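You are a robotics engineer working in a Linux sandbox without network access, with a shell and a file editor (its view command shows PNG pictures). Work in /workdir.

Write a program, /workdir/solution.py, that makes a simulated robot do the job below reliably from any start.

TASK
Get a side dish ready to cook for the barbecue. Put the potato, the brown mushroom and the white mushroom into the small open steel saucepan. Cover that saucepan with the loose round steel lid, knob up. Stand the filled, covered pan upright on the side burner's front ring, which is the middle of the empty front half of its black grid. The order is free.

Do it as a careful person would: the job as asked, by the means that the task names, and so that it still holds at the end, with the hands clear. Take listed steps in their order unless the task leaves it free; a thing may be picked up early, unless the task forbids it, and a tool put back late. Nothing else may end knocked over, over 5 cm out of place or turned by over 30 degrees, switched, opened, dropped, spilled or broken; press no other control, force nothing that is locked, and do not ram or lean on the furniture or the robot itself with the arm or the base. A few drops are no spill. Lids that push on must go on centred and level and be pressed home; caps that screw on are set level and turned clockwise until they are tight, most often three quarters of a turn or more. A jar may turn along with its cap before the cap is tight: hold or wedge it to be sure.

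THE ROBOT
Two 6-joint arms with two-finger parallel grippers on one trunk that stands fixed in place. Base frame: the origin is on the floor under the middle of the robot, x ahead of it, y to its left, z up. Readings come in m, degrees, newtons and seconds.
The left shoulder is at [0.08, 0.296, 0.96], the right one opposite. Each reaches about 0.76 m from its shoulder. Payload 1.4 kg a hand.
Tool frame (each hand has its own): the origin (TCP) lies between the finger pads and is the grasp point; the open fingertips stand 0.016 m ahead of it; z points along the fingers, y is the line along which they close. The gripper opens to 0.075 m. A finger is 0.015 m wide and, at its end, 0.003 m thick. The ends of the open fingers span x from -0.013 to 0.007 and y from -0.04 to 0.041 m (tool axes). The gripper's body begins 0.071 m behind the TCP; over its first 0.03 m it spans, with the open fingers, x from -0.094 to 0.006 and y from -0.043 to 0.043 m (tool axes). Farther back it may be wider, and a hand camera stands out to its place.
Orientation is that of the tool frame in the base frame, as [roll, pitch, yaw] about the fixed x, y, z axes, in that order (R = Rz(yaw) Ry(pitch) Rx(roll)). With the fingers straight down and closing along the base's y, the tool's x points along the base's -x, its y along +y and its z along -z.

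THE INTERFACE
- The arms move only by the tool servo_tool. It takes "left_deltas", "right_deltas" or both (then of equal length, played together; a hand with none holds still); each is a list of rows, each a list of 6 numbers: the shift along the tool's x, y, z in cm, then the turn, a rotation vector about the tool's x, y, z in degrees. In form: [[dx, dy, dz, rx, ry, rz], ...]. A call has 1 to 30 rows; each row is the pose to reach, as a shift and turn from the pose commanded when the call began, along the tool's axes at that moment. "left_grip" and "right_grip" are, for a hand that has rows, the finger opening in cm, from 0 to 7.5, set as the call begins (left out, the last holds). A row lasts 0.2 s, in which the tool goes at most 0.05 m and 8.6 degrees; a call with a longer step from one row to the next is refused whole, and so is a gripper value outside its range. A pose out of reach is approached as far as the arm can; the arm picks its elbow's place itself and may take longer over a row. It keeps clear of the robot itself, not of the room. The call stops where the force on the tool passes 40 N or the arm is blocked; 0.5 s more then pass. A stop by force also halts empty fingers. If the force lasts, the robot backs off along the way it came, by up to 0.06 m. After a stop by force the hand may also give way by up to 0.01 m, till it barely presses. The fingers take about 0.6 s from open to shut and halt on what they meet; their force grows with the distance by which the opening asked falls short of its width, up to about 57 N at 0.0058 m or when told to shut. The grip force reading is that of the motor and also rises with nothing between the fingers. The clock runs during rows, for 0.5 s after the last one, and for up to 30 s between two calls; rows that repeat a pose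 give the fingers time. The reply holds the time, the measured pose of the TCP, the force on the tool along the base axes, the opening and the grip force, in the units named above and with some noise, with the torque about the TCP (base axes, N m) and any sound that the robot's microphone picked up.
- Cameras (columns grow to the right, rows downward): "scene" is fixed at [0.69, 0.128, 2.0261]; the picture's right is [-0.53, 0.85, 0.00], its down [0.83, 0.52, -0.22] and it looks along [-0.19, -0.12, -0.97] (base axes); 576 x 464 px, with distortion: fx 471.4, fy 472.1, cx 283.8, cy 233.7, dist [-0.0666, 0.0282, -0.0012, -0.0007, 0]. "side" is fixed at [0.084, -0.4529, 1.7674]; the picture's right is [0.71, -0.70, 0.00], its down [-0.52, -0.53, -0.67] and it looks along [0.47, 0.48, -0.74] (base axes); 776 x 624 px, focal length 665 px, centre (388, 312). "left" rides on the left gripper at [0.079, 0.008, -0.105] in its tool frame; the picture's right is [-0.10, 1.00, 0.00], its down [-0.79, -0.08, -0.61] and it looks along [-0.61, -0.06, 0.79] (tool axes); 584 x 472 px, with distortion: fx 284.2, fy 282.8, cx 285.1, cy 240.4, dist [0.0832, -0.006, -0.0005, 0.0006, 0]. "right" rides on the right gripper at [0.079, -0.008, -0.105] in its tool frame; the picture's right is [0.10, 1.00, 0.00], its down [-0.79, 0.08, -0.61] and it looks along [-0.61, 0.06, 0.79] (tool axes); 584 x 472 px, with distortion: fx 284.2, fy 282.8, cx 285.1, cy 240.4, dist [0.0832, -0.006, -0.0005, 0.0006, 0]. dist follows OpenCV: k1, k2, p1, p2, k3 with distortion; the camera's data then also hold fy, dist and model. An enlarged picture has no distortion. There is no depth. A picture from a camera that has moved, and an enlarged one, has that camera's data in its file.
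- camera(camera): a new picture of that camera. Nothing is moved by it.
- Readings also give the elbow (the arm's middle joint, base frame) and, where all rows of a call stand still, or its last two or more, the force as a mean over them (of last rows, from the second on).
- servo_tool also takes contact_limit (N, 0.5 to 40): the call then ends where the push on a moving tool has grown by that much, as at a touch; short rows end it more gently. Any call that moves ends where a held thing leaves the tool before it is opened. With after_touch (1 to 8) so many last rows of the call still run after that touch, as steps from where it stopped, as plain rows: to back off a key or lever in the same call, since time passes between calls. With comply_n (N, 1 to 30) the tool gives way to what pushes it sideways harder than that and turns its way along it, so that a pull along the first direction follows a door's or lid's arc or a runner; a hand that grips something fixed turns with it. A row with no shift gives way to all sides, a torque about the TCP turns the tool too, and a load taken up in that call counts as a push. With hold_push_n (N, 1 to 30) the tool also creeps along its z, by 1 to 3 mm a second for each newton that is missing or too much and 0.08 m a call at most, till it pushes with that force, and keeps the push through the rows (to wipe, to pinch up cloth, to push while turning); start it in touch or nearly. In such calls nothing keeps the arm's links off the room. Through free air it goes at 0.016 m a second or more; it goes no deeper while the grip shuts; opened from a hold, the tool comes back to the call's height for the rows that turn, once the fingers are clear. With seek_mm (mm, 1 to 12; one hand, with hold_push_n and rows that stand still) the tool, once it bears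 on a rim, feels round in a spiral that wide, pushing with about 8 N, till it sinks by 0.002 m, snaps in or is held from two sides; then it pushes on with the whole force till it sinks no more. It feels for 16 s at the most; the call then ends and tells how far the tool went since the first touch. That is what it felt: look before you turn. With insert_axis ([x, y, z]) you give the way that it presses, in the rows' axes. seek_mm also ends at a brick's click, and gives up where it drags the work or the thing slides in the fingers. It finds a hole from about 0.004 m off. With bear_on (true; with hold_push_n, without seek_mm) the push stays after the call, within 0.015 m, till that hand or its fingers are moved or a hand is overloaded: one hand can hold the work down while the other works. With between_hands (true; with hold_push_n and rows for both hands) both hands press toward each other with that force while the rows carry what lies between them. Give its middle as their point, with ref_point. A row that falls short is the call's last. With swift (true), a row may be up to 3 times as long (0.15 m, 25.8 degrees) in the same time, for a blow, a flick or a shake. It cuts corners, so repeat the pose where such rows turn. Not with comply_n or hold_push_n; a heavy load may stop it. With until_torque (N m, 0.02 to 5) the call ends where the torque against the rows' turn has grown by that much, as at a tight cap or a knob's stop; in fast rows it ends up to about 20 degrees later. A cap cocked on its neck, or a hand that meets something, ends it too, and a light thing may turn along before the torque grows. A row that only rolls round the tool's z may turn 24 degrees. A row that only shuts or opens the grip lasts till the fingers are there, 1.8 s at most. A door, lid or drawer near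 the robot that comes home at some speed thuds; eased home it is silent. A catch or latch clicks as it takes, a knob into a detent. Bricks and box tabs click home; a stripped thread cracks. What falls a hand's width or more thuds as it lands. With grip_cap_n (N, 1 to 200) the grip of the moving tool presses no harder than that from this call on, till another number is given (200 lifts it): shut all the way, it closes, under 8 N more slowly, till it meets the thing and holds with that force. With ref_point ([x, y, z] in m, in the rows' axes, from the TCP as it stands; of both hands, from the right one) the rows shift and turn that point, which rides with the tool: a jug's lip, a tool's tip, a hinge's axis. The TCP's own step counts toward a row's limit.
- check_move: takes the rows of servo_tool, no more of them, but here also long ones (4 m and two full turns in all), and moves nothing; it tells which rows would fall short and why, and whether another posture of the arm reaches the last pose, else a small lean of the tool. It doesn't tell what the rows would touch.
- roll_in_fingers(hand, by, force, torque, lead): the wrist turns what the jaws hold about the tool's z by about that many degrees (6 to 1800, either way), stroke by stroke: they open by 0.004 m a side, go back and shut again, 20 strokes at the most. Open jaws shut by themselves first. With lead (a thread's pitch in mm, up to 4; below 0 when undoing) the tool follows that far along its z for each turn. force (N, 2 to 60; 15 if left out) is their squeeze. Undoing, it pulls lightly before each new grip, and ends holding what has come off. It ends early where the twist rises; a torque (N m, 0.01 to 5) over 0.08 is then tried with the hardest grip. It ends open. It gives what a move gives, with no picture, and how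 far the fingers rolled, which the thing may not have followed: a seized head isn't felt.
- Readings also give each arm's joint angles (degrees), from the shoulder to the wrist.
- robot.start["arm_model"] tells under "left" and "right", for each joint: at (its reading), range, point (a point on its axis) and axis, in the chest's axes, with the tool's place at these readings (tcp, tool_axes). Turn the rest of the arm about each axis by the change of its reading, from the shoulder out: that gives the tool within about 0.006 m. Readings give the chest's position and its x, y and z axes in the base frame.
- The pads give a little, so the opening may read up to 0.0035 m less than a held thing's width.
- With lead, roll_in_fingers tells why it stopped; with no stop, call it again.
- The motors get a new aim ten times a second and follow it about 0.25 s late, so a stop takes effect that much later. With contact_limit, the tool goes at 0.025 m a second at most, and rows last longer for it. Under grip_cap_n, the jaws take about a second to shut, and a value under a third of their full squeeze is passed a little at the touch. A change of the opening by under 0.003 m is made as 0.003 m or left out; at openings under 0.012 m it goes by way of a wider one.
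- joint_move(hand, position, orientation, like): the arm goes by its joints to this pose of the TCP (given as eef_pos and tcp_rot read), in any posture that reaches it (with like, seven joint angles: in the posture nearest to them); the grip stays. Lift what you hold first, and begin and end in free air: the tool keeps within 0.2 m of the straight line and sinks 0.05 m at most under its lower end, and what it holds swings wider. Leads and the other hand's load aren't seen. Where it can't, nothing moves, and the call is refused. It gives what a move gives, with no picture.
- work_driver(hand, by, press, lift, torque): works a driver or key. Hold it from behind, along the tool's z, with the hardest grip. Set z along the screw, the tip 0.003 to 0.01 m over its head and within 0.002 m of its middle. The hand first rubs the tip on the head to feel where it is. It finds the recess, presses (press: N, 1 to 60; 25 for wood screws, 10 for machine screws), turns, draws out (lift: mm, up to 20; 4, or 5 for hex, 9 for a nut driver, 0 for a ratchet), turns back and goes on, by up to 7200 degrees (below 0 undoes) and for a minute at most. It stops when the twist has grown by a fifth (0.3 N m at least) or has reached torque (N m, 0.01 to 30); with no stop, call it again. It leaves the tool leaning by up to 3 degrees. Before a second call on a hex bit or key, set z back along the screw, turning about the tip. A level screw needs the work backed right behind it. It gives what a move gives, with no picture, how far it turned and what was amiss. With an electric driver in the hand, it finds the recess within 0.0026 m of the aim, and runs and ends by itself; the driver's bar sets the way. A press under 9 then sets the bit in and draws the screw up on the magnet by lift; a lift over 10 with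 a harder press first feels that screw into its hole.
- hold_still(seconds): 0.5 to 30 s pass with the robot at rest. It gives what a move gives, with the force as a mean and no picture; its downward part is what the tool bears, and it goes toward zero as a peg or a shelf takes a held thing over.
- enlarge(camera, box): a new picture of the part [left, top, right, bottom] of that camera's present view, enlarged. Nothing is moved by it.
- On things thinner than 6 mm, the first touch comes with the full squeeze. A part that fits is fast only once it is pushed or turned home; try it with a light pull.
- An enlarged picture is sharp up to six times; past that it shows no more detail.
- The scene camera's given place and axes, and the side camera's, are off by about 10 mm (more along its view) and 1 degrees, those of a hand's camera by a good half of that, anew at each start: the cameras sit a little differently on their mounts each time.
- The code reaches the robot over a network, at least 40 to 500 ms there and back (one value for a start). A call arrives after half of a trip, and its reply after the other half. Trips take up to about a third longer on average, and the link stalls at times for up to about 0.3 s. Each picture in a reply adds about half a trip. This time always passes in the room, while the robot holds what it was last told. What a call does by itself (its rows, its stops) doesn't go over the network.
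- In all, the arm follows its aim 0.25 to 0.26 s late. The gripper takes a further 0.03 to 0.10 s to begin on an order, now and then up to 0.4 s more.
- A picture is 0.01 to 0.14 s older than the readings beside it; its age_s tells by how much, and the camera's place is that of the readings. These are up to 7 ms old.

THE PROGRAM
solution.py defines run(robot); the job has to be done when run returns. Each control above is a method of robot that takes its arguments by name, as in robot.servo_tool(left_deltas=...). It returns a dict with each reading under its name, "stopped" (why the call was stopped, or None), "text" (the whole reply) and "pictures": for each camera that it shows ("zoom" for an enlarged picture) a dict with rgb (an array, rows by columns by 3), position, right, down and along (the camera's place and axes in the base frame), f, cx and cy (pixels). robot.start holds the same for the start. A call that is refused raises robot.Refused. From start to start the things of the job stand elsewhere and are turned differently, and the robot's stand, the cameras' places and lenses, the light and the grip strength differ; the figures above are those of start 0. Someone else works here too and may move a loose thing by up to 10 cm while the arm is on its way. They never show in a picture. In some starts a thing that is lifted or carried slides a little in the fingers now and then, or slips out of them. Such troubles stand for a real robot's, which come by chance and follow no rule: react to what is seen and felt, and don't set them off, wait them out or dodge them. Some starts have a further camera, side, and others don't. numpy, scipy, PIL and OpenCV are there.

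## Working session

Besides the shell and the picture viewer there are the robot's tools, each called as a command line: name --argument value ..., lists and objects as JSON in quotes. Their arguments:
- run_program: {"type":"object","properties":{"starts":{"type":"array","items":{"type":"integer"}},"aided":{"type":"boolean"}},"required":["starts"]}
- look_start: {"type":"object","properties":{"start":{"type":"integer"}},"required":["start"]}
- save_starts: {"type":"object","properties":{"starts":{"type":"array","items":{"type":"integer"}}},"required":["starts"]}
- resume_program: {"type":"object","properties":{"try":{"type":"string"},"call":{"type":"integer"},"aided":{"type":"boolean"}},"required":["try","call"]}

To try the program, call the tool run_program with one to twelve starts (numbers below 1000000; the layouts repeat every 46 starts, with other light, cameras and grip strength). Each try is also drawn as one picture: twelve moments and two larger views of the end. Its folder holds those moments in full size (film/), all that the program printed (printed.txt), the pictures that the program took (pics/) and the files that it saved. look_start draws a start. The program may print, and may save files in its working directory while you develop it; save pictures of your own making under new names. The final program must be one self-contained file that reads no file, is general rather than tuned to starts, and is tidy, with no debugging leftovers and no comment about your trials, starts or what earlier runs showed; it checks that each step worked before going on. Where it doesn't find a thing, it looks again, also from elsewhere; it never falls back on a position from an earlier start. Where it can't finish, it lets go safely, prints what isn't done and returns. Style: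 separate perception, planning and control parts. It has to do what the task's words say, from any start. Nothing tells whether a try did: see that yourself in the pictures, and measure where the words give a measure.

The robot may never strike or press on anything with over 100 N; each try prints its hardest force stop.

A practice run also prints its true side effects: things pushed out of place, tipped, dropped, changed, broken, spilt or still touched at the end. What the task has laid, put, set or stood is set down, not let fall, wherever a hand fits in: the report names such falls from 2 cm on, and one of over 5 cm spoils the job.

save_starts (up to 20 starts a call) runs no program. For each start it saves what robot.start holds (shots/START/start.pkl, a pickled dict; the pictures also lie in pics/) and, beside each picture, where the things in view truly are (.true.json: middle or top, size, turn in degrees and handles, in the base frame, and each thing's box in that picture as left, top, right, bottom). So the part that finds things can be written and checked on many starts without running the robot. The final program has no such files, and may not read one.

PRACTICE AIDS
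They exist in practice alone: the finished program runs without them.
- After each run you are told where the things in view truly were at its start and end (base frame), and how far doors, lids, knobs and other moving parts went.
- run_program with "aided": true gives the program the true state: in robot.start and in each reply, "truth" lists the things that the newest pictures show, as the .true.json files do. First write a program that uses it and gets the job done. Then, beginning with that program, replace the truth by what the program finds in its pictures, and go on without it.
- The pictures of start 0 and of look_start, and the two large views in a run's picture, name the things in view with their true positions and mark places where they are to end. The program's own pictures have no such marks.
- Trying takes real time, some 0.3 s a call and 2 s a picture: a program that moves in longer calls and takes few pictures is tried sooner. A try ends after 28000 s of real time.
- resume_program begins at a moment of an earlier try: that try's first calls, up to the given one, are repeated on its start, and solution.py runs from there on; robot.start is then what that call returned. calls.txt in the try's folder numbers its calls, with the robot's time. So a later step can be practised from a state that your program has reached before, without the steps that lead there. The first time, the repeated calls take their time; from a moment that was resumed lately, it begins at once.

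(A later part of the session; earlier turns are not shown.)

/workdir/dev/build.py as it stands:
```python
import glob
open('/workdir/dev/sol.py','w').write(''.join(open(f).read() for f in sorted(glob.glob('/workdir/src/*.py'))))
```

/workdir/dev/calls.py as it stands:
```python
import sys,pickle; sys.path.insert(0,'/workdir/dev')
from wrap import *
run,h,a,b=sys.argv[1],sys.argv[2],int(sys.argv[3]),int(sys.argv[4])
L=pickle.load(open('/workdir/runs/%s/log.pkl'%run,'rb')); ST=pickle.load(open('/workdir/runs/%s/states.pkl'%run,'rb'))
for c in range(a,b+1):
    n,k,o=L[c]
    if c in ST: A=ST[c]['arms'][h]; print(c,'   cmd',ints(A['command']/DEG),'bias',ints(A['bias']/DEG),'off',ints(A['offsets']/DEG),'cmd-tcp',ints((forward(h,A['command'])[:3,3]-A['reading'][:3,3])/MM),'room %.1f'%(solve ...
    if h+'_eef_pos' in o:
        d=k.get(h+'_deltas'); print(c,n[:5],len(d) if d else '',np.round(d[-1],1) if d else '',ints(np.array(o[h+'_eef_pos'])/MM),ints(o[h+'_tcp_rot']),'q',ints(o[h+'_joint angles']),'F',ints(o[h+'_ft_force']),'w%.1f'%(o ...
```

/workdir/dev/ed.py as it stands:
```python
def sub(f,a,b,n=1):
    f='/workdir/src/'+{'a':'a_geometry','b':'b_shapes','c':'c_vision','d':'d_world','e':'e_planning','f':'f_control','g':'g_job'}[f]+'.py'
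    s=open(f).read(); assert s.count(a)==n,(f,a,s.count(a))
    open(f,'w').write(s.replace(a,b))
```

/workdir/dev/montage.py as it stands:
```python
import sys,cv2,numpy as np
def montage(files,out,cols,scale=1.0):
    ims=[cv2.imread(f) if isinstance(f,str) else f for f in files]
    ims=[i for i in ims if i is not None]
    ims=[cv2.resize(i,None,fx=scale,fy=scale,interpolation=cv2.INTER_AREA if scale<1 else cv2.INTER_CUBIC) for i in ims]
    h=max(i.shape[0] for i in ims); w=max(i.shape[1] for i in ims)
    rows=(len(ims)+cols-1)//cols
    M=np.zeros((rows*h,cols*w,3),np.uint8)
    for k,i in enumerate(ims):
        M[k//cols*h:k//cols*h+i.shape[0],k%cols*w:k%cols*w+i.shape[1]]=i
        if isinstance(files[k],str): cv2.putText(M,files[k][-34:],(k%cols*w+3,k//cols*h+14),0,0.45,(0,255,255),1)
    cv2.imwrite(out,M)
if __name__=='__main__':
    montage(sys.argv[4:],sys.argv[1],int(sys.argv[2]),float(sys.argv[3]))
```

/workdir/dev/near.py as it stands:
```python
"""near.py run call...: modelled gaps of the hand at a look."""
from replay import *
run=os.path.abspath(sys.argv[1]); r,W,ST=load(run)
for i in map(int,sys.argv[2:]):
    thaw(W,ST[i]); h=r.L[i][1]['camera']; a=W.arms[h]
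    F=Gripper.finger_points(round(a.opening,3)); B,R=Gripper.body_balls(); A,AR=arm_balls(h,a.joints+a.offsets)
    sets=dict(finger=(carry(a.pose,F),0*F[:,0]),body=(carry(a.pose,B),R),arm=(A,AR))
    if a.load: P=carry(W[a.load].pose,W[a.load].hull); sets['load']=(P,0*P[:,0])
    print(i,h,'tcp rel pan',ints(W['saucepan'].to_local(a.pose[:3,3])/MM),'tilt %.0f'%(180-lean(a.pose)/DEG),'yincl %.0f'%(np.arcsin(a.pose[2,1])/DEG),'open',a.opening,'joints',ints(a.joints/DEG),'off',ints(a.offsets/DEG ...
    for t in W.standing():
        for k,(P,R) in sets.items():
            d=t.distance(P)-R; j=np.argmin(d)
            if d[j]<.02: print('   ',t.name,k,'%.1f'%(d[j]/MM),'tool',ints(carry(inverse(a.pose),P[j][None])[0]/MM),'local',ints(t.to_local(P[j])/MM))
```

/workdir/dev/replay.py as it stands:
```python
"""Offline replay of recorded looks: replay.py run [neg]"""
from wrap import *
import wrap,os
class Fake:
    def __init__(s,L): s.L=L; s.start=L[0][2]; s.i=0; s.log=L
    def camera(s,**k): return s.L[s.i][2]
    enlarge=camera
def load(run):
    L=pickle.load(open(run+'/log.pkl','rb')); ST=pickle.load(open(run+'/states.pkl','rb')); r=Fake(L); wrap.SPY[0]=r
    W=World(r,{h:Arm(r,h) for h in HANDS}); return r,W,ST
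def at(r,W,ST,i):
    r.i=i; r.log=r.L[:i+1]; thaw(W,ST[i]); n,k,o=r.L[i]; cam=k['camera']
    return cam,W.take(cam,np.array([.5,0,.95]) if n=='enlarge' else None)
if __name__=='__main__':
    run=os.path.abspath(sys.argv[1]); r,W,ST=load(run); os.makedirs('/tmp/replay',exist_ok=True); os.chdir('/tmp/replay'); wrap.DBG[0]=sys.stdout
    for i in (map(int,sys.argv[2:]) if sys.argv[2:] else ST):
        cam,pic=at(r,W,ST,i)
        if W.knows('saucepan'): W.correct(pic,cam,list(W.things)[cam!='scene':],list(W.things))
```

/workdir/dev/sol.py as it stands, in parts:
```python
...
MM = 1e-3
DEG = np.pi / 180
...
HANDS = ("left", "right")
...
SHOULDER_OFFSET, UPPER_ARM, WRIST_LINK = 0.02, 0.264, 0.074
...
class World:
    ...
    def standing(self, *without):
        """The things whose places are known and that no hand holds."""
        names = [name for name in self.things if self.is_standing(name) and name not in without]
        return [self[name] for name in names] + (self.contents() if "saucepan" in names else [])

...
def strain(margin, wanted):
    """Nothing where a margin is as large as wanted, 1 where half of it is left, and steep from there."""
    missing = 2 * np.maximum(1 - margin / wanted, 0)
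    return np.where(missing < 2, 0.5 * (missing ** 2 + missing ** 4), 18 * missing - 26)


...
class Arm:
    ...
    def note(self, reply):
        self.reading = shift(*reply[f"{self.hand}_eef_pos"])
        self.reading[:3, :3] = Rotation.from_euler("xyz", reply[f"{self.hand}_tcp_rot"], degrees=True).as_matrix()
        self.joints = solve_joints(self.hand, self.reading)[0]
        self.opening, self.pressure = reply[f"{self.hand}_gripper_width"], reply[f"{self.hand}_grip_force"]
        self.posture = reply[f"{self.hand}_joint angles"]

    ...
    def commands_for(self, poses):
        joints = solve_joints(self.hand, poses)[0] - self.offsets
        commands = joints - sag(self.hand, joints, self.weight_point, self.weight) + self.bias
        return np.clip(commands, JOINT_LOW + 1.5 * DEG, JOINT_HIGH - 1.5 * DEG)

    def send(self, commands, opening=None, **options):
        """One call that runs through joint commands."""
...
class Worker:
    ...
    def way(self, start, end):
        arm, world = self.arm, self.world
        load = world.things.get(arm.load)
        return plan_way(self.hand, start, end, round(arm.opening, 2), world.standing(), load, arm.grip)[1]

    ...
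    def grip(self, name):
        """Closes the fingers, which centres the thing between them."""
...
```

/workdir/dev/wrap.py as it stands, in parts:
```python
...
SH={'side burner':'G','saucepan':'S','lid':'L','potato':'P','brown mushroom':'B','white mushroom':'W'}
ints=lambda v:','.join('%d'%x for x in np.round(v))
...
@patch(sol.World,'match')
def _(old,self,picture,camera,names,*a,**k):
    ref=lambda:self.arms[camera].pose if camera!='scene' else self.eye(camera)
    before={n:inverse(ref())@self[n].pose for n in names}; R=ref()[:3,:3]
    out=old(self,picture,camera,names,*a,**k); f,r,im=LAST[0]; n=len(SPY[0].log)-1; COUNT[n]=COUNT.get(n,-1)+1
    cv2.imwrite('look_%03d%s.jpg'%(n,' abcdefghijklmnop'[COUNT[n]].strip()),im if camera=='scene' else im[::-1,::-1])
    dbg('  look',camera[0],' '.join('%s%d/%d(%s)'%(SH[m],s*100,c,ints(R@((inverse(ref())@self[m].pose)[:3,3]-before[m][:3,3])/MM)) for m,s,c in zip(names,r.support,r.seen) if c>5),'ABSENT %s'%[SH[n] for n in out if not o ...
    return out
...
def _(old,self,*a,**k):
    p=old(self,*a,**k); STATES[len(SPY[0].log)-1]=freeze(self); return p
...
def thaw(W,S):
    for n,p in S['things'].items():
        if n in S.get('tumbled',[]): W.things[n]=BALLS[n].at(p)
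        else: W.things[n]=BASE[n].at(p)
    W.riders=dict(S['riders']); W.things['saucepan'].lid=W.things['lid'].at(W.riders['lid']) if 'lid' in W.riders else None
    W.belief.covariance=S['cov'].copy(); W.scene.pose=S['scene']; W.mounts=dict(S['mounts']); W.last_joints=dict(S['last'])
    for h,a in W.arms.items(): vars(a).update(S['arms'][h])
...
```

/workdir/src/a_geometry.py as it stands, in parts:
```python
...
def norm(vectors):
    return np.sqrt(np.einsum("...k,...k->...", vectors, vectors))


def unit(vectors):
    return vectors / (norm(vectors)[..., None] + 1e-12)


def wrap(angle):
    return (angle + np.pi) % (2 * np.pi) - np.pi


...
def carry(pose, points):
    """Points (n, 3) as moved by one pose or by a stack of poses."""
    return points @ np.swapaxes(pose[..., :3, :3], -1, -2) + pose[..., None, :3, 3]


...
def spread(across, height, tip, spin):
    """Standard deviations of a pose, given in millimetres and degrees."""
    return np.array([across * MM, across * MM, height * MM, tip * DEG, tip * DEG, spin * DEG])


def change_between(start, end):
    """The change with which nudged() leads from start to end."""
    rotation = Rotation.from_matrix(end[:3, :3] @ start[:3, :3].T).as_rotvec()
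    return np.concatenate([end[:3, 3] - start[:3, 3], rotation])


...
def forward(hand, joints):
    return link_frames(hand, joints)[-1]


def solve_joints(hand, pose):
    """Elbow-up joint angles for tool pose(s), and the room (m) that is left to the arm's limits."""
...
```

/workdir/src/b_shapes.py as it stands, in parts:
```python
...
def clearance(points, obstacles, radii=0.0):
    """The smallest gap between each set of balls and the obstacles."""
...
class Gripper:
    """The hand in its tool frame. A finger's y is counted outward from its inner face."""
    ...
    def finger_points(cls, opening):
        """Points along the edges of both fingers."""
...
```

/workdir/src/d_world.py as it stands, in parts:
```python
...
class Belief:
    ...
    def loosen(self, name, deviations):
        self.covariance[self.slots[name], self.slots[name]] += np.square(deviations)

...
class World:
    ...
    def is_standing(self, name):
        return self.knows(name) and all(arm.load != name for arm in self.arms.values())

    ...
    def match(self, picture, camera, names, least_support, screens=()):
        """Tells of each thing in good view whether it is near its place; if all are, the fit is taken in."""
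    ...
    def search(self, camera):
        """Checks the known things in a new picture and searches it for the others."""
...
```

```bash
cd /workdir && awk '$1>=174 && $1<=176' runs/054_start11/dbg.txt; cat > dev/path.py <<'E'
"""path.py run hand call: modelled gap of the load along the rows of a call (state from the look before it)."""
from replay import *
run,h,c=os.path.abspath(sys.argv[1]),sys.argv[2],int(sys.argv[3]); r,W,ST=load(run)
thaw(W,ST[max(k for k in ST if k<c)]); a=W.arms[h]; T=forward(h,a.command); t=W.things[a.load]
for row in r.L[c][1][h+'_deltas']:
    row=np.array(row); D=np.eye(4); D[:3,3]=row[:3]/100; D[:3,:3]=Rotation.from_rotvec(row[3:],degrees=True).as_matrix()
    q=solve_joints(h,T@D)[0]-a.bias; q=q+sag(h,q,a.grip[:3,3],t.weight)+a.offsets; P=forward(h,q)
    print(ints((P@a.grip)[:3,3]/MM),'load gap %.0f'%(clearance(carry(P@a.grip,t.hull),W.standing())/MM),'finger gap %.0f'%(clearance(carry(P,Gripper.finger_points(.047)),W.standing())/MM))
E
python3 dev/path.py runs/054_start11 left 175; awk '$1>=240 && $1<=253' runs/054_start25/dbg.txt | cut -c1-150; python3 dev/calls.py 054_start25 right 243 249 | cut -c1-150
```

```text
174   look l S57/18(1,2,1) W75/24(1,0,0) 
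174   replan 11.8
174   way 0.9
627,63,946 load gap -1 finger gap 13
626,63,954 load gap 8 finger gap 22
624,64,968 load gap 21 finger gap 28
622,63,986 load gap 39 finger gap 30
620,57,1004 load gap 36 finger gap 30
615,49,1022 load gap 29 finger gap 25
607,38,1036 load gap 28 finger gap 25
597,24,1046 load gap 21 finger gap 33
585,9,1052 load gap 20 finger gap 39
573,-7,1054 load gap 21 finger gap 37
560,-23,1054 load gap 22 finger gap 34
549,-37,1053 load gap 20 finger gap 33
540,-47,1051 load gap 19 finger gap 31
534,-53,1050 load gap 17 finger gap 30
532,-56,1050 load gap 17 finger gap 29
241   settle -2,-1,-3,0,1,0 -> -3,-1,-3,-1,1,0
242   look r L75/40(0,0,0) 
243   look s G82/11(0,0,0) L99/41(-1,1,0) 
246   settle -3,-2,-2,-1,0,0 -> -1,0,-3,-1,0,0
246 LETGO L fall 0
247 REACH 1, 1.17]
248   fingers (np.float64(0.0464),) -> 0.0469
249   way 0.9
252   look s G91/160(0,0,0) S89/40(1,0,0) L87/85(-1,0,0) 
253   look s G78/12(0,0,0) S69/20(0,1,0) L82/85(0,0,0) 
253 SURVEY est  pan 573,-11,920 y-158 | L 0,0,89 | P 29,3,29 | B -7,37,53 | W -13,-25,50 | ring -6,345,28
253 SURVEY true pan 572,-10,920 y-159 | M -26,27,25 top65 t56 | M -30,-30,44 top71 t10 | P 19,2,30 top57 t0 | L -1,-1,106 top125 t0 | ring -9,343,28
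253 PLAN l S OnRing 1
253   row -53,82,63 -4,-6 [ 0.11  0.04  0.02 -1.2   0.02  0.  ]
243    cmd 35,38,54,38,-25,19 bias 0,0,1,2,0,0 off 0,1,-2,1,0,0 cmd-tcp -4,-3,-2 room 30.9
244 servo 3 [ 0.3 -0.1 -0.1  0.1  0.2 -0.8] 568,-9,1044 179,56,-176 q 35,38,0,55,36,115,19 F 7,6,5 w26.7 56.0 
245 servo 3 [ 0.3 -0.2  0.1  0.3  0.3 -0.5] 568,-10,1043 179,56,-176 q 35,38,0,55,36,114,19 F 6,4,3 w26.7 55.7 
246 servo 3 [ 0.3 -0.1  0.   0.2  0.3 -0.5] 568,-12,1044 179,56,-176 q 35,37,0,55,36,114,19 F 6,5,5 w26.7 56.0 
247 servo 1 [ 0. -0. -0. -0.  0. -0.] 568,-10,1043 178,56,-177 q 35,37,0,55,36,114,19 F 0,-1,0 w46.9 0.1 
248 joint   568,-10,1043 178,56,-177 q 35,37,0,55,36,114,19 F 0,0,0 w46.9 0.0 
249 servo 9 [-0.  -0.1 -6.   0.2  0.  -0.3] 522,-15,1073 179,55,-176 q 38,28,0,63,39,117,21 F 9,6,4 w46.9 0.1 
```

```bash
cd /workdir && cat > dev/moves.py <<'E'
"""moves.py runs...: calls during which a thing that no hand held moved (from the aided truth)."""
import sys,pickle; sys.path.insert(0,'/workdir/dev')
from wrap import *
for d in sys.argv[1:]:
    L=pickle.load(open(d+'/log.pkl','rb')); ST=pickle.load(open(d+'/states.pkl','rb')); last={}; out=[]
    for i,(n,k,o) in enumerate(L):
        loads={a['load'] for j in ([c for c in ST if c<=i][-1:]+[c for c in ST if c>=i][:1]) for a in ST[j]['arms'].values()}
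        for t in o.get('truth') or []:
            if t['name'] in('small saucepan','small saucepan lid','potato'):
                name={'small saucepan':'saucepan','small saucepan lid':'lid'}.get(t['name'],t['name']); c=np.array(t['centre'])
                if name=='saucepan': y=t['yaw']*DEG; c=c-.093*np.array([np.cos(y),np.sin(y),0])
                if name in last and name not in loads and 'saucepan' not in loads and (norm((c-last[name][0])[:2])>.0035 or abs(wrap((t['yaw']-last[name][1])*DEG))>2.5*DEG and name=='saucepan'):
                    if name=='saucepan' or c[2]<.948 and last[name][0][2]<.948: out.append('%d %s(%s) y%d [%s]'%(i,SH[name],ints((c-last[name][0])/MM),wrap((t['yaw']-last[name][1])*DEG)/DEG,''.join(SH[x] for x in loads if x)))
                last[name]=c,t['yaw']
    print(d[-11:],' | '.join(out))
E
python3 dev/moves.py runs/049_* runs/054_*
```

```text
/049_start1 
049_start22 169 L(-97,-9,0) y0 []
049_start23 24 P(6,-4,1) y-4 [] | 25 P(-3,3,-1) y4 [] | 214 L(-107,62,0) y0 []
049_start35 169 L(-84,3,-1) y0 []
054_start11 
054_start13 190 L(-74,0,0) y0 []
/054_start2 
054_start25 33 S(-4,8,0) y6 [P] | 52 S(3,3,0) y0 [P] | 53 S(3,4,0) y0 [P] | 196 L(-79,-5,0) y0 []
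054_start26 156 L(-73,6,-1) y0 []
054_start32 
054_start34 83 S(-3,-2,-1) y0 [P] | 207 L(-84,5,0) y0 []
/054_start6 
```

```bash
cd /workdir && awk '$1>=12 && $1<=63' runs/054_start25/dbg.txt | grep -v cand| cut -c1-150; python3 dev/near.py runs/054_start25 34 39 44 49 2>&1 | cut -c1-150; grep -E "^(3[0-9]|4[0-9]|5[0-4]) " runs/054_start25/calls.txt | grep camera | cut -d' ' -f1 | tr '\n' ' '
```

```text
12   look r S56/92(2,4,-7) P93/25(2,3,-14) B44/41(3,4,-2) W77/22(3,3,-3) 
12 SURVEY est  pan 569,-26,920 y-166 | L 207,-287,0 | P 126,-124,26 | B -43,111,26 | W 35,130,26 | ring -3,364,28
12 SURVEY true pan 568,-28,920 y-167 | M -44,110,22 top44 t0 | M 34,128,22 top44 t0 | P 120,-125,26 top53 t0 | L 200,-289,19 top39 t0 | ring -5,361,28
12 PLAN r P PotatoIntoPan 9
12   row 56,56,-29 0,8 [ 0.49 -0.37  0.07  0.02 -0.    0.01 -5.15  0.26  0.17  0.02  0.14]
13   fingers (0.075,) -> 0.0749
13   way 0.9
15   look r S58/78(-3,-4,6) P61/48(-3,-3,4) 
16   look s S73/48(0,0,-1) L95/63(1,0,-1) P75/48(0,0,-1) 
16   replan 8.5
16   way 0.9
18   settle 1,2,-6,0,1,0 -> 0,1,0,0,0,0
19   look r S68/34(-1,1,-1) P63/48(-1,2,-1) 
20   look s S74/48(0,0,0) L94/44(0,0,0) P77/32(0,0,0) 
20   replan 8.2
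21   settle 1,0,-1,0,0,0 -> 1,0,-1,0,0,0
22   look r S73/32(-1,1,0) P63/48(0,2,0) 
26   settle -1,-1,-3,0,0,-1 -> -1,0,-3,0,1,0
27   look r S65/9(-1,1,0) P69/35(-1,1,0) 
30   settle -1,1,-3,0,1,0 -> -1,1,-3,0,0,0
31   fingers (0, 20.0) -> 0.0604
32   look r S75/11(0,0,0) P76/29(-1,0,1) 
32   replan 0.7
32   way 0.9
34   look r S63/41(0,7,0) P63/30(1,0,0) 
35   look s G82/10(0,0,1) S55/11(0,0,1) B96/48(0,0,1) W97/48(0,0,1) 
35   replan 0.6
39   settle 1,2,8,1,-1,1 -> 0,0,-5,0,1,0
40   look r S61/39(-1,-1,-2) P69/30(1,0,0) 
40   replan 0.7
44   settle 2,-1,-15,-1,1,0 -> -1,0,2,0,0,0
45   look r S43/36(1,0,2) P77/10(0,0,0) 
45   replan 0.7
49   settle 2,1,2,0,-1,0 -> 0,0,-1,0,0,0
50   look r S22/32(0,0,0) ABSENT ['S']
50   look r P0/30(0,0,0) B0/32(0,0,0) W3/10(0,0,0) ABSENT ['P', 'B']
50   look r W3/10(-1,0,0) 
50   look r S28/34(0,0,0) ABSENT ['S']
50   look r P0/30(0,0,0) ABSENT ['P']
51   look s G82/10(0,0,0) S84/20(0,11,1) B95/48(0,0,0) W97/48(0,0,0) 
51   replan 0.8
55   settle 1,8,-10,0,0,1 -> -2,2,-1,0,0,0
56   look r S0/7(0,0,0) 
57   settle -2,2,-1,0,0,0 -> -1,1,-1,0,0,0
57 LETGO P fall 6
58   fingers (np.float64(0.07),) -> 0.0696
59   way 0.9
62   look s G91/160(0,0,-1) S48/104(2,0,-1) L85/86(0,0,0) B95/48(0,0,-1) W96/48(0,0,-1) 
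63   look s G81/10(0,0,0) S62/85(0,1,0) B93/48(0,0,0) W97/48(0,0,0) 
63 SURVEY est  pan 572,-16,920 y-161 | L 203,-298,0 | P 27,1,29 | B -46,99,26 | W 32,118,26 | ring -6,352,28
63 SURVEY true pan 573,-9,920 y-158 | M -49,91,22 top44 t0 | M 29,109,22 top44 t0 | P 14,0,30 top57 t0 | L 195,-308,19 top39 t0 | ring -10,342,28
63 PLAN r B MushroomIntoPan 6
63   row -13,53,14 -1,8 [ 0.27 -0.27  0.08 -0.01  0.04  0.04 -4.67 -0.17  0.12  0.    0.15]
34 right tcp rel pan 0,17,120 tilt 44 yincl -19 open 0.0584 joints 30,45,38,54,-9,-15 off 6,4,-15,12,-25,-7
    saucepan finger 8.3 tool 7,32,16 local 4,-8,94
    saucepan load 1.0 tool 14,13,28 local -6,13,87
Traceback (most recent call last):
  File "/workdir/dev/near.py", line 5, in <module>
    thaw(W,ST[i]); h=r.L[i][1]['camera']; a=W.arms[h]
           ~~^^^
KeyError: 39
32 34 40 45 50 
```

```bash
cd /workdir && python3 dev/montage.py /tmp/m1.png 3 0.7 runs/054_start25/look_{032,034,035,045,050,051}.jpg; python3 dev/path.py runs/054_start25 right 33 | tail -12; python3 dev/calls.py 054_start25 right 32 41 | cut -c1-150
```

```text
656,-144,984 load gap 31 finger gap 29
651,-138,1002 load gap 24 finger gap 31
647,-130,1020 load gap 20 finger gap 32
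641,-121,1037 load gap 21 finger gap 30
633,-108,1050 load gap 23 finger gap 29
623,-93,1057 load gap 25 finger gap 34
611,-78,1059 load gap 25 finger gap 35
600,-64,1057 load gap 23 finger gap 33
590,-54,1053 load gap 20 finger gap 30
584,-47,1051 load gap 17 finger gap 28
579,-42,1049 load gap 16 finger gap 26
577,-40,1049 load gap 15 finger gap 25
32    cmd 6,61,36,42,42,-62 bias 0,1,2,0,-1,0 off 1,0,-2,1,-3,-1 cmd-tcp -8,1,-19 room 9.4
33 servo 21 [-17.3   8.8  -2.8  26.4  21.6  26.9] 572,-43,1036 -158,39,-130 q 30,45,0,38,54,99,-15 F 3,1,-1 w58.4 16.2 
34    cmd 31,44,39,52,-10,-15 bias 0,1,2,0,-1,0 off 1,0,-2,1,-3,-1 cmd-tcp 3,3,13 room 12.0
35    cmd 31,44,39,52,-10,-15 bias 0,1,2,0,-1,0 off 0,0,-1,2,-3,-1 cmd-tcp 3,3,13 room 12.0
36 servo 8 [-0.4  0.6  0.1 -1.5 -0.6 -1.7] 573,-35,1044 -157,40,-129 q 31,46,0,35,55,99,-16 F -6,-4,-5 w58.1 16.1 
37 servo 3 [-0.5 -0.1 -0.4 -0.6 -1.4 -0.2] 574,-33,1039 -158,40,-128 q 31,45,0,37,54,98,-16 F -6,-3,-4 w58.1 16.5 
38 servo 3 [-0.7 -0.3 -0.7  0.5 -1.2  0.5] 572,-32,1045 -158,41,-128 q 31,44,0,37,53,97,-16 F 8,5,2 w58.1 16.6 
39 servo 3 [-0.4 -0.3 -0.3  0.4 -0.5  0.2] 574,-33,1056 -157,42,-127 q 31,44,0,36,54,97,-16 F -8,-4,-6 w58.1 16.8 
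40    cmd 31,43,36,52,-8,-16 bias 0,-1,0,0,0,0 off 0,0,-1,2,-3,-1 cmd-tcp 3,1,15 room 9.4
41 servo 12 [ 3.   1.3  4.  -2.4  3.7 -1.6] 579,-30,1016 -159,39,-127 q 31,47,0,40,51,96,-17 F -5,-2,-4 w58.1 16.5 
```

View /tmp/m1.png

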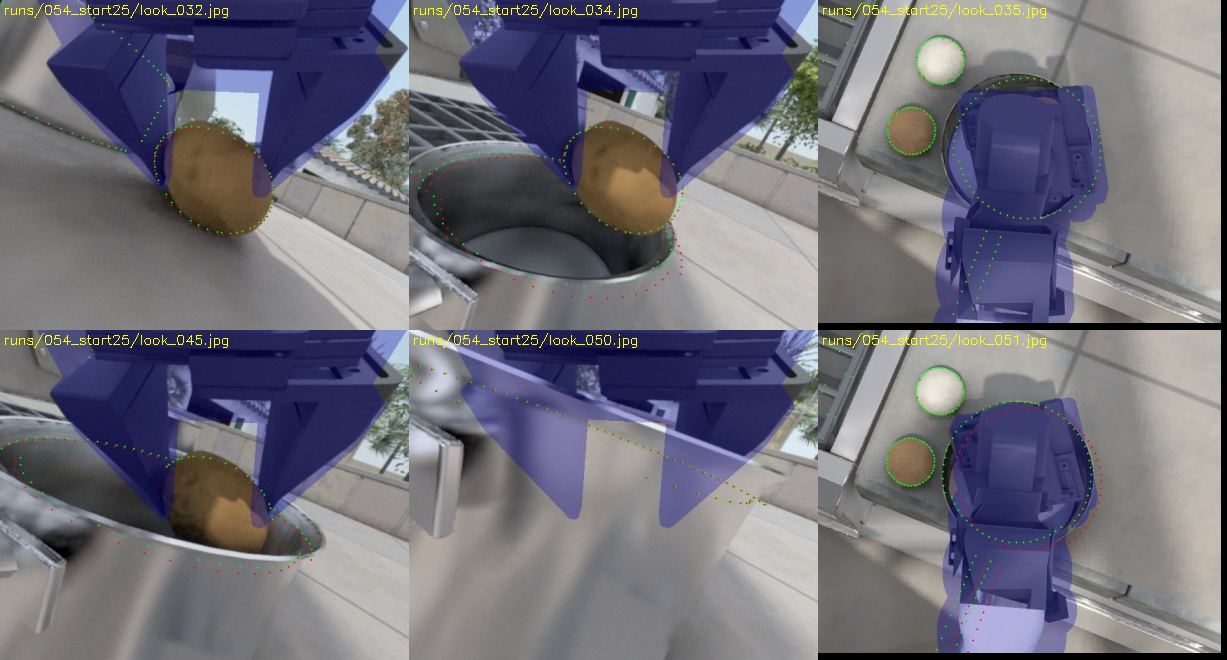

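```bash
cd /workdir && python3 - <<'E'
import pickle
L=pickle.load(open('/workdir/runs/054_start25/log.pkl','rb'))
print(L[247][2]['text'][-420:])
E
PYTHONPATH=dev python3 - <<'E'
from ed import sub
# arm: least bend, bounded bias, branch for anchoring
sub('a','''    bend = np.arccos(np.clip((span ** 2 - UPPER_ARM ** 2 - forearm ** 2) / (2 * UPPER_ARM * forearm), -1, 1))
''','''    bend = np.arccos(np.clip((span ** 2 - UPPER_ARM ** 2 - forearm ** 2) / (2 * UPPER_ARM * forearm), -1, 1))
    bend = np.maximum(bend, least_bend)
''')
sub('a','def solve_joints(hand, pose):','def solve_joints(hand, pose, least_bend=12 * DEG):')
sub('a','''def between(''','''def gap_between(start, end):
    """How far two poses are apart; a turn counts by what it moves at a hand's length."""
    change = change_between(start, end)
    return max(norm(change[:3]), 0.1 * norm(change[3:]))


def between(''')
sub('f','''    USUAL_OFFSETS = np.array([0, 1.0, -0.5, 1.0, 0, 0]) * DEG
    MOST_ROWS = 30
''','''    MOST_ROWS, MOST_BIAS = 30, 18 * MM
''')
sub('f','self.offsets, self.bias = self.USUAL_OFFSETS, np.zeros(6)','self.offsets, self.bias = np.zeros(6), np.zeros(6)')
sub('f','solve_joints(self.hand, self.reading)[0]','solve_joints(self.hand, self.reading, least_bend=0)[0]')
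sub('f','''            start, error = self.pose, change_between(self.pose, pose)
            if max(norm(error[:3]), 0.1 * norm(error[3:])) < tolerance:
                break
            missing = solve_joints(self.hand, pose)[0] - self.joints - self.offsets
            self.bias = self.bias + self.command + 0.8 * missing - self.commands_for(pose)
            self.send(np.linspace(self.command, self.commands_for(pose), 4)[1:])
            if norm(error[:3]) > 0.011 and change_between(start, self.pose)[:3] @ unit(error[:3]) < 0.0015:
''','''            start, error = self.pose, change_between(self.pose, pose)[:3]
            if gap_between(start, pose) < tolerance:
                break
            missing = solve_joints(self.hand, pose)[0] - self.joints - self.offsets
            bias = self.bias + self.command + 0.8 * missing - self.commands_for(pose)
            size = gap_between(self.reading, forward(self.hand, self.joints + bias))
            self.bias = bias * self.MOST_BIAS / max(size, self.MOST_BIAS)
            self.send(np.linspace(self.command, self.commands_for(pose), 4)[1:])
            if norm(error) > 0.011 and change_between(start, self.pose)[:3] @ unit(error) < 0.0015:
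''')
sub('f','''        """A stop does no harm here, since the arm is to stand still anyway."""
''','''        """The next move begins without bias. A stop does no harm here, since the arm is to stand still anyway."""
        self.bias = np.zeros(6)
''')
sub('f','''        """Makes the robot's commanded pose equal to the one kept here."""
''','''        """Makes the robot's commanded pose equal to the one kept here, with the elbow bent the same way."""
''')
sub('f','''        try:
            self.note(self.robot.joint_move(''','''        posture = [*self.posture[:3], float(self.command[2] / DEG), *self.posture[4:]]
        try:
            self.note(self.robot.joint_move(''')
sub('f','like=list(self.posture)','like=posture')
# planning: more reach in hand
sub('e','''    return strain(room, 8 * MM) + strain(clearance(carry(poses, fingers), obstacles), gaps[0]) + strain(rest, gaps[1])
''','''    reach = strain(room - 2 * MM, 8 * MM) + np.maximum(1 - room / (25 * MM), 0) ** 2
    return reach + strain(clearance(carry(poses, fingers), obstacles), gaps[0]) + strain(rest, gaps[1])
''')
# perception
sub('d','JOINT_ERROR = np.array([0.8, 1.0, 1.2, 1.5, 1.5, 1.2]) * DEG','JOINT_ERROR = np.array([0.6, 1.2, 1.6, 2.2, 2.0, 2.2]) * DEG')
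sub('d','JOINT_PLAY = np.array([0.35, 0.3, 0.35, 0.5, 0.5, 0.5]) * DEG','JOINT_PLAY = np.array([0.3, 0.4, 0.6, 0.6, 0.5, 0.5]) * DEG')
sub('d','''    def match(self, picture, camera, names, least_support, screens=()):
        """Tells of each thing in good view whether it is near its place; if all are, the fit is taken in."""
        fit, slots = self.fit(picture, camera, names, screens)
        verdicts = {name: bool(support >= least_support)
''','''    def match(self, picture, camera, least_supports, screens):
        """Tells of each thing in good view whether it is near its place; if all are, the fit is taken in."""
        names = list(least_supports)
        fit, slots = self.fit(picture, camera, names, [name for name in screens if name not in names])
        verdicts = {name: bool(support >= least_supports[name])
''')
sub('d','''    def correct(self, picture, camera, names, sought):
        """Corrects the estimates by a picture and gives the verdicts; sought things get a second, wider search."""
''','''    def seek(self, picture, camera, name, screens):
        """The verdict on a thing that fits poorly; a wider search is taken in where it does clearly better."""
        near_support = self.fit(picture, camera, [name], [other for other in screens if other != name])[0].support[0]
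        firm = self.belief.covariance.copy()
        self.belief.loosen(name, spread(10, 3, 3, 10) if self.is_standing(name) else 5 * self[name].creep)
        if camera in HANDS:
            self.belief.loosen(camera, self.JOINT_ERROR / 2)
        if self.match(picture, camera, {name: max(self.FOUND_SUPPORT, near_support + 0.15)}, screens).get(name):
            return True
        self.belief.covariance = firm
        return self.match(picture, camera, {name: self.LEAST_SUPPORT}, screens).get(name)

    def correct(self, picture, camera, names, sought):
        """Corrects the estimates by a picture and gives the verdicts; more is asked of sought things."""
''')
sub('d','''        verdicts, doubtful = {}, []
        while names and not all((verdicts := self.match(picture, camera, names, self.LEAST_SUPPORT)).values()):
            doubtful += [name for name in verdicts if not verdicts[name]]
            names = [name for name in names if name not in doubtful]
        for name in doubtful:
            verdicts[name] = False
            if name in sought:
                self.belief.loosen(name, spread(10, 3, 3, 10) if self.is_standing(name) else 5 * self[name].creep)
                verdicts.update(self.match(picture, camera, [name], self.FOUND_SUPPORT, names))
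        return verdicts
''','''        asked = {name: self.FOUND_SUPPORT if name in sought else self.LEAST_SUPPORT for name in names}
        verdicts = {}
        while asked and not all((verdicts := self.match(picture, camera, asked, names)).values()):
            asked = {name: support for name, support in asked.items() if verdicts.get(name, True)}
        for name in names:
            if name not in asked:
                verdicts[name] = name in sought and self.seek(picture, camera, name, names)
        return verdicts
''')
E
python3 - <<'E'
s=open('/workdir/dev/wrap.py').read()
s=s.replace("""def _(old,self,picture,camera,names,*a,**k):
    ref=""","""def _(old,self,picture,camera,names,*a,**k):
    ref=""").replace("'ABSENT %s'%[SH[n] for n in out if not out[n]]","'WEAK '+''.join(SH[n] for n in out if not out[n])")
open('/workdir/dev/wrap.py','w').write(s)
E
python3 dev/build.py; sed -n '/def match/,/def apply/p' src/d_world.py | head -60 >/dev/null
```

```text
ight_joint angles: [35.2, 37.1, 0.0, 55.4, 36.0, 114.4, 19.2]
right_elbow: [0.2072, -0.1971, 1.17]
right hand out of reach, approached as far as the arm can: row 1 (row 1: the arm can't take that pose from this posture; short by 0.0 m and 4.0 degrees)
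right joints allow a turn about the tool's z of: [100.0, -140.0]
chest position: [-0.0001, 0.0002, 0.96]
chest axes: [[1.0, 0.0, 0.0], [0.0, 1.0, 0.0], [0.0, 0.0, 1.0]]
```

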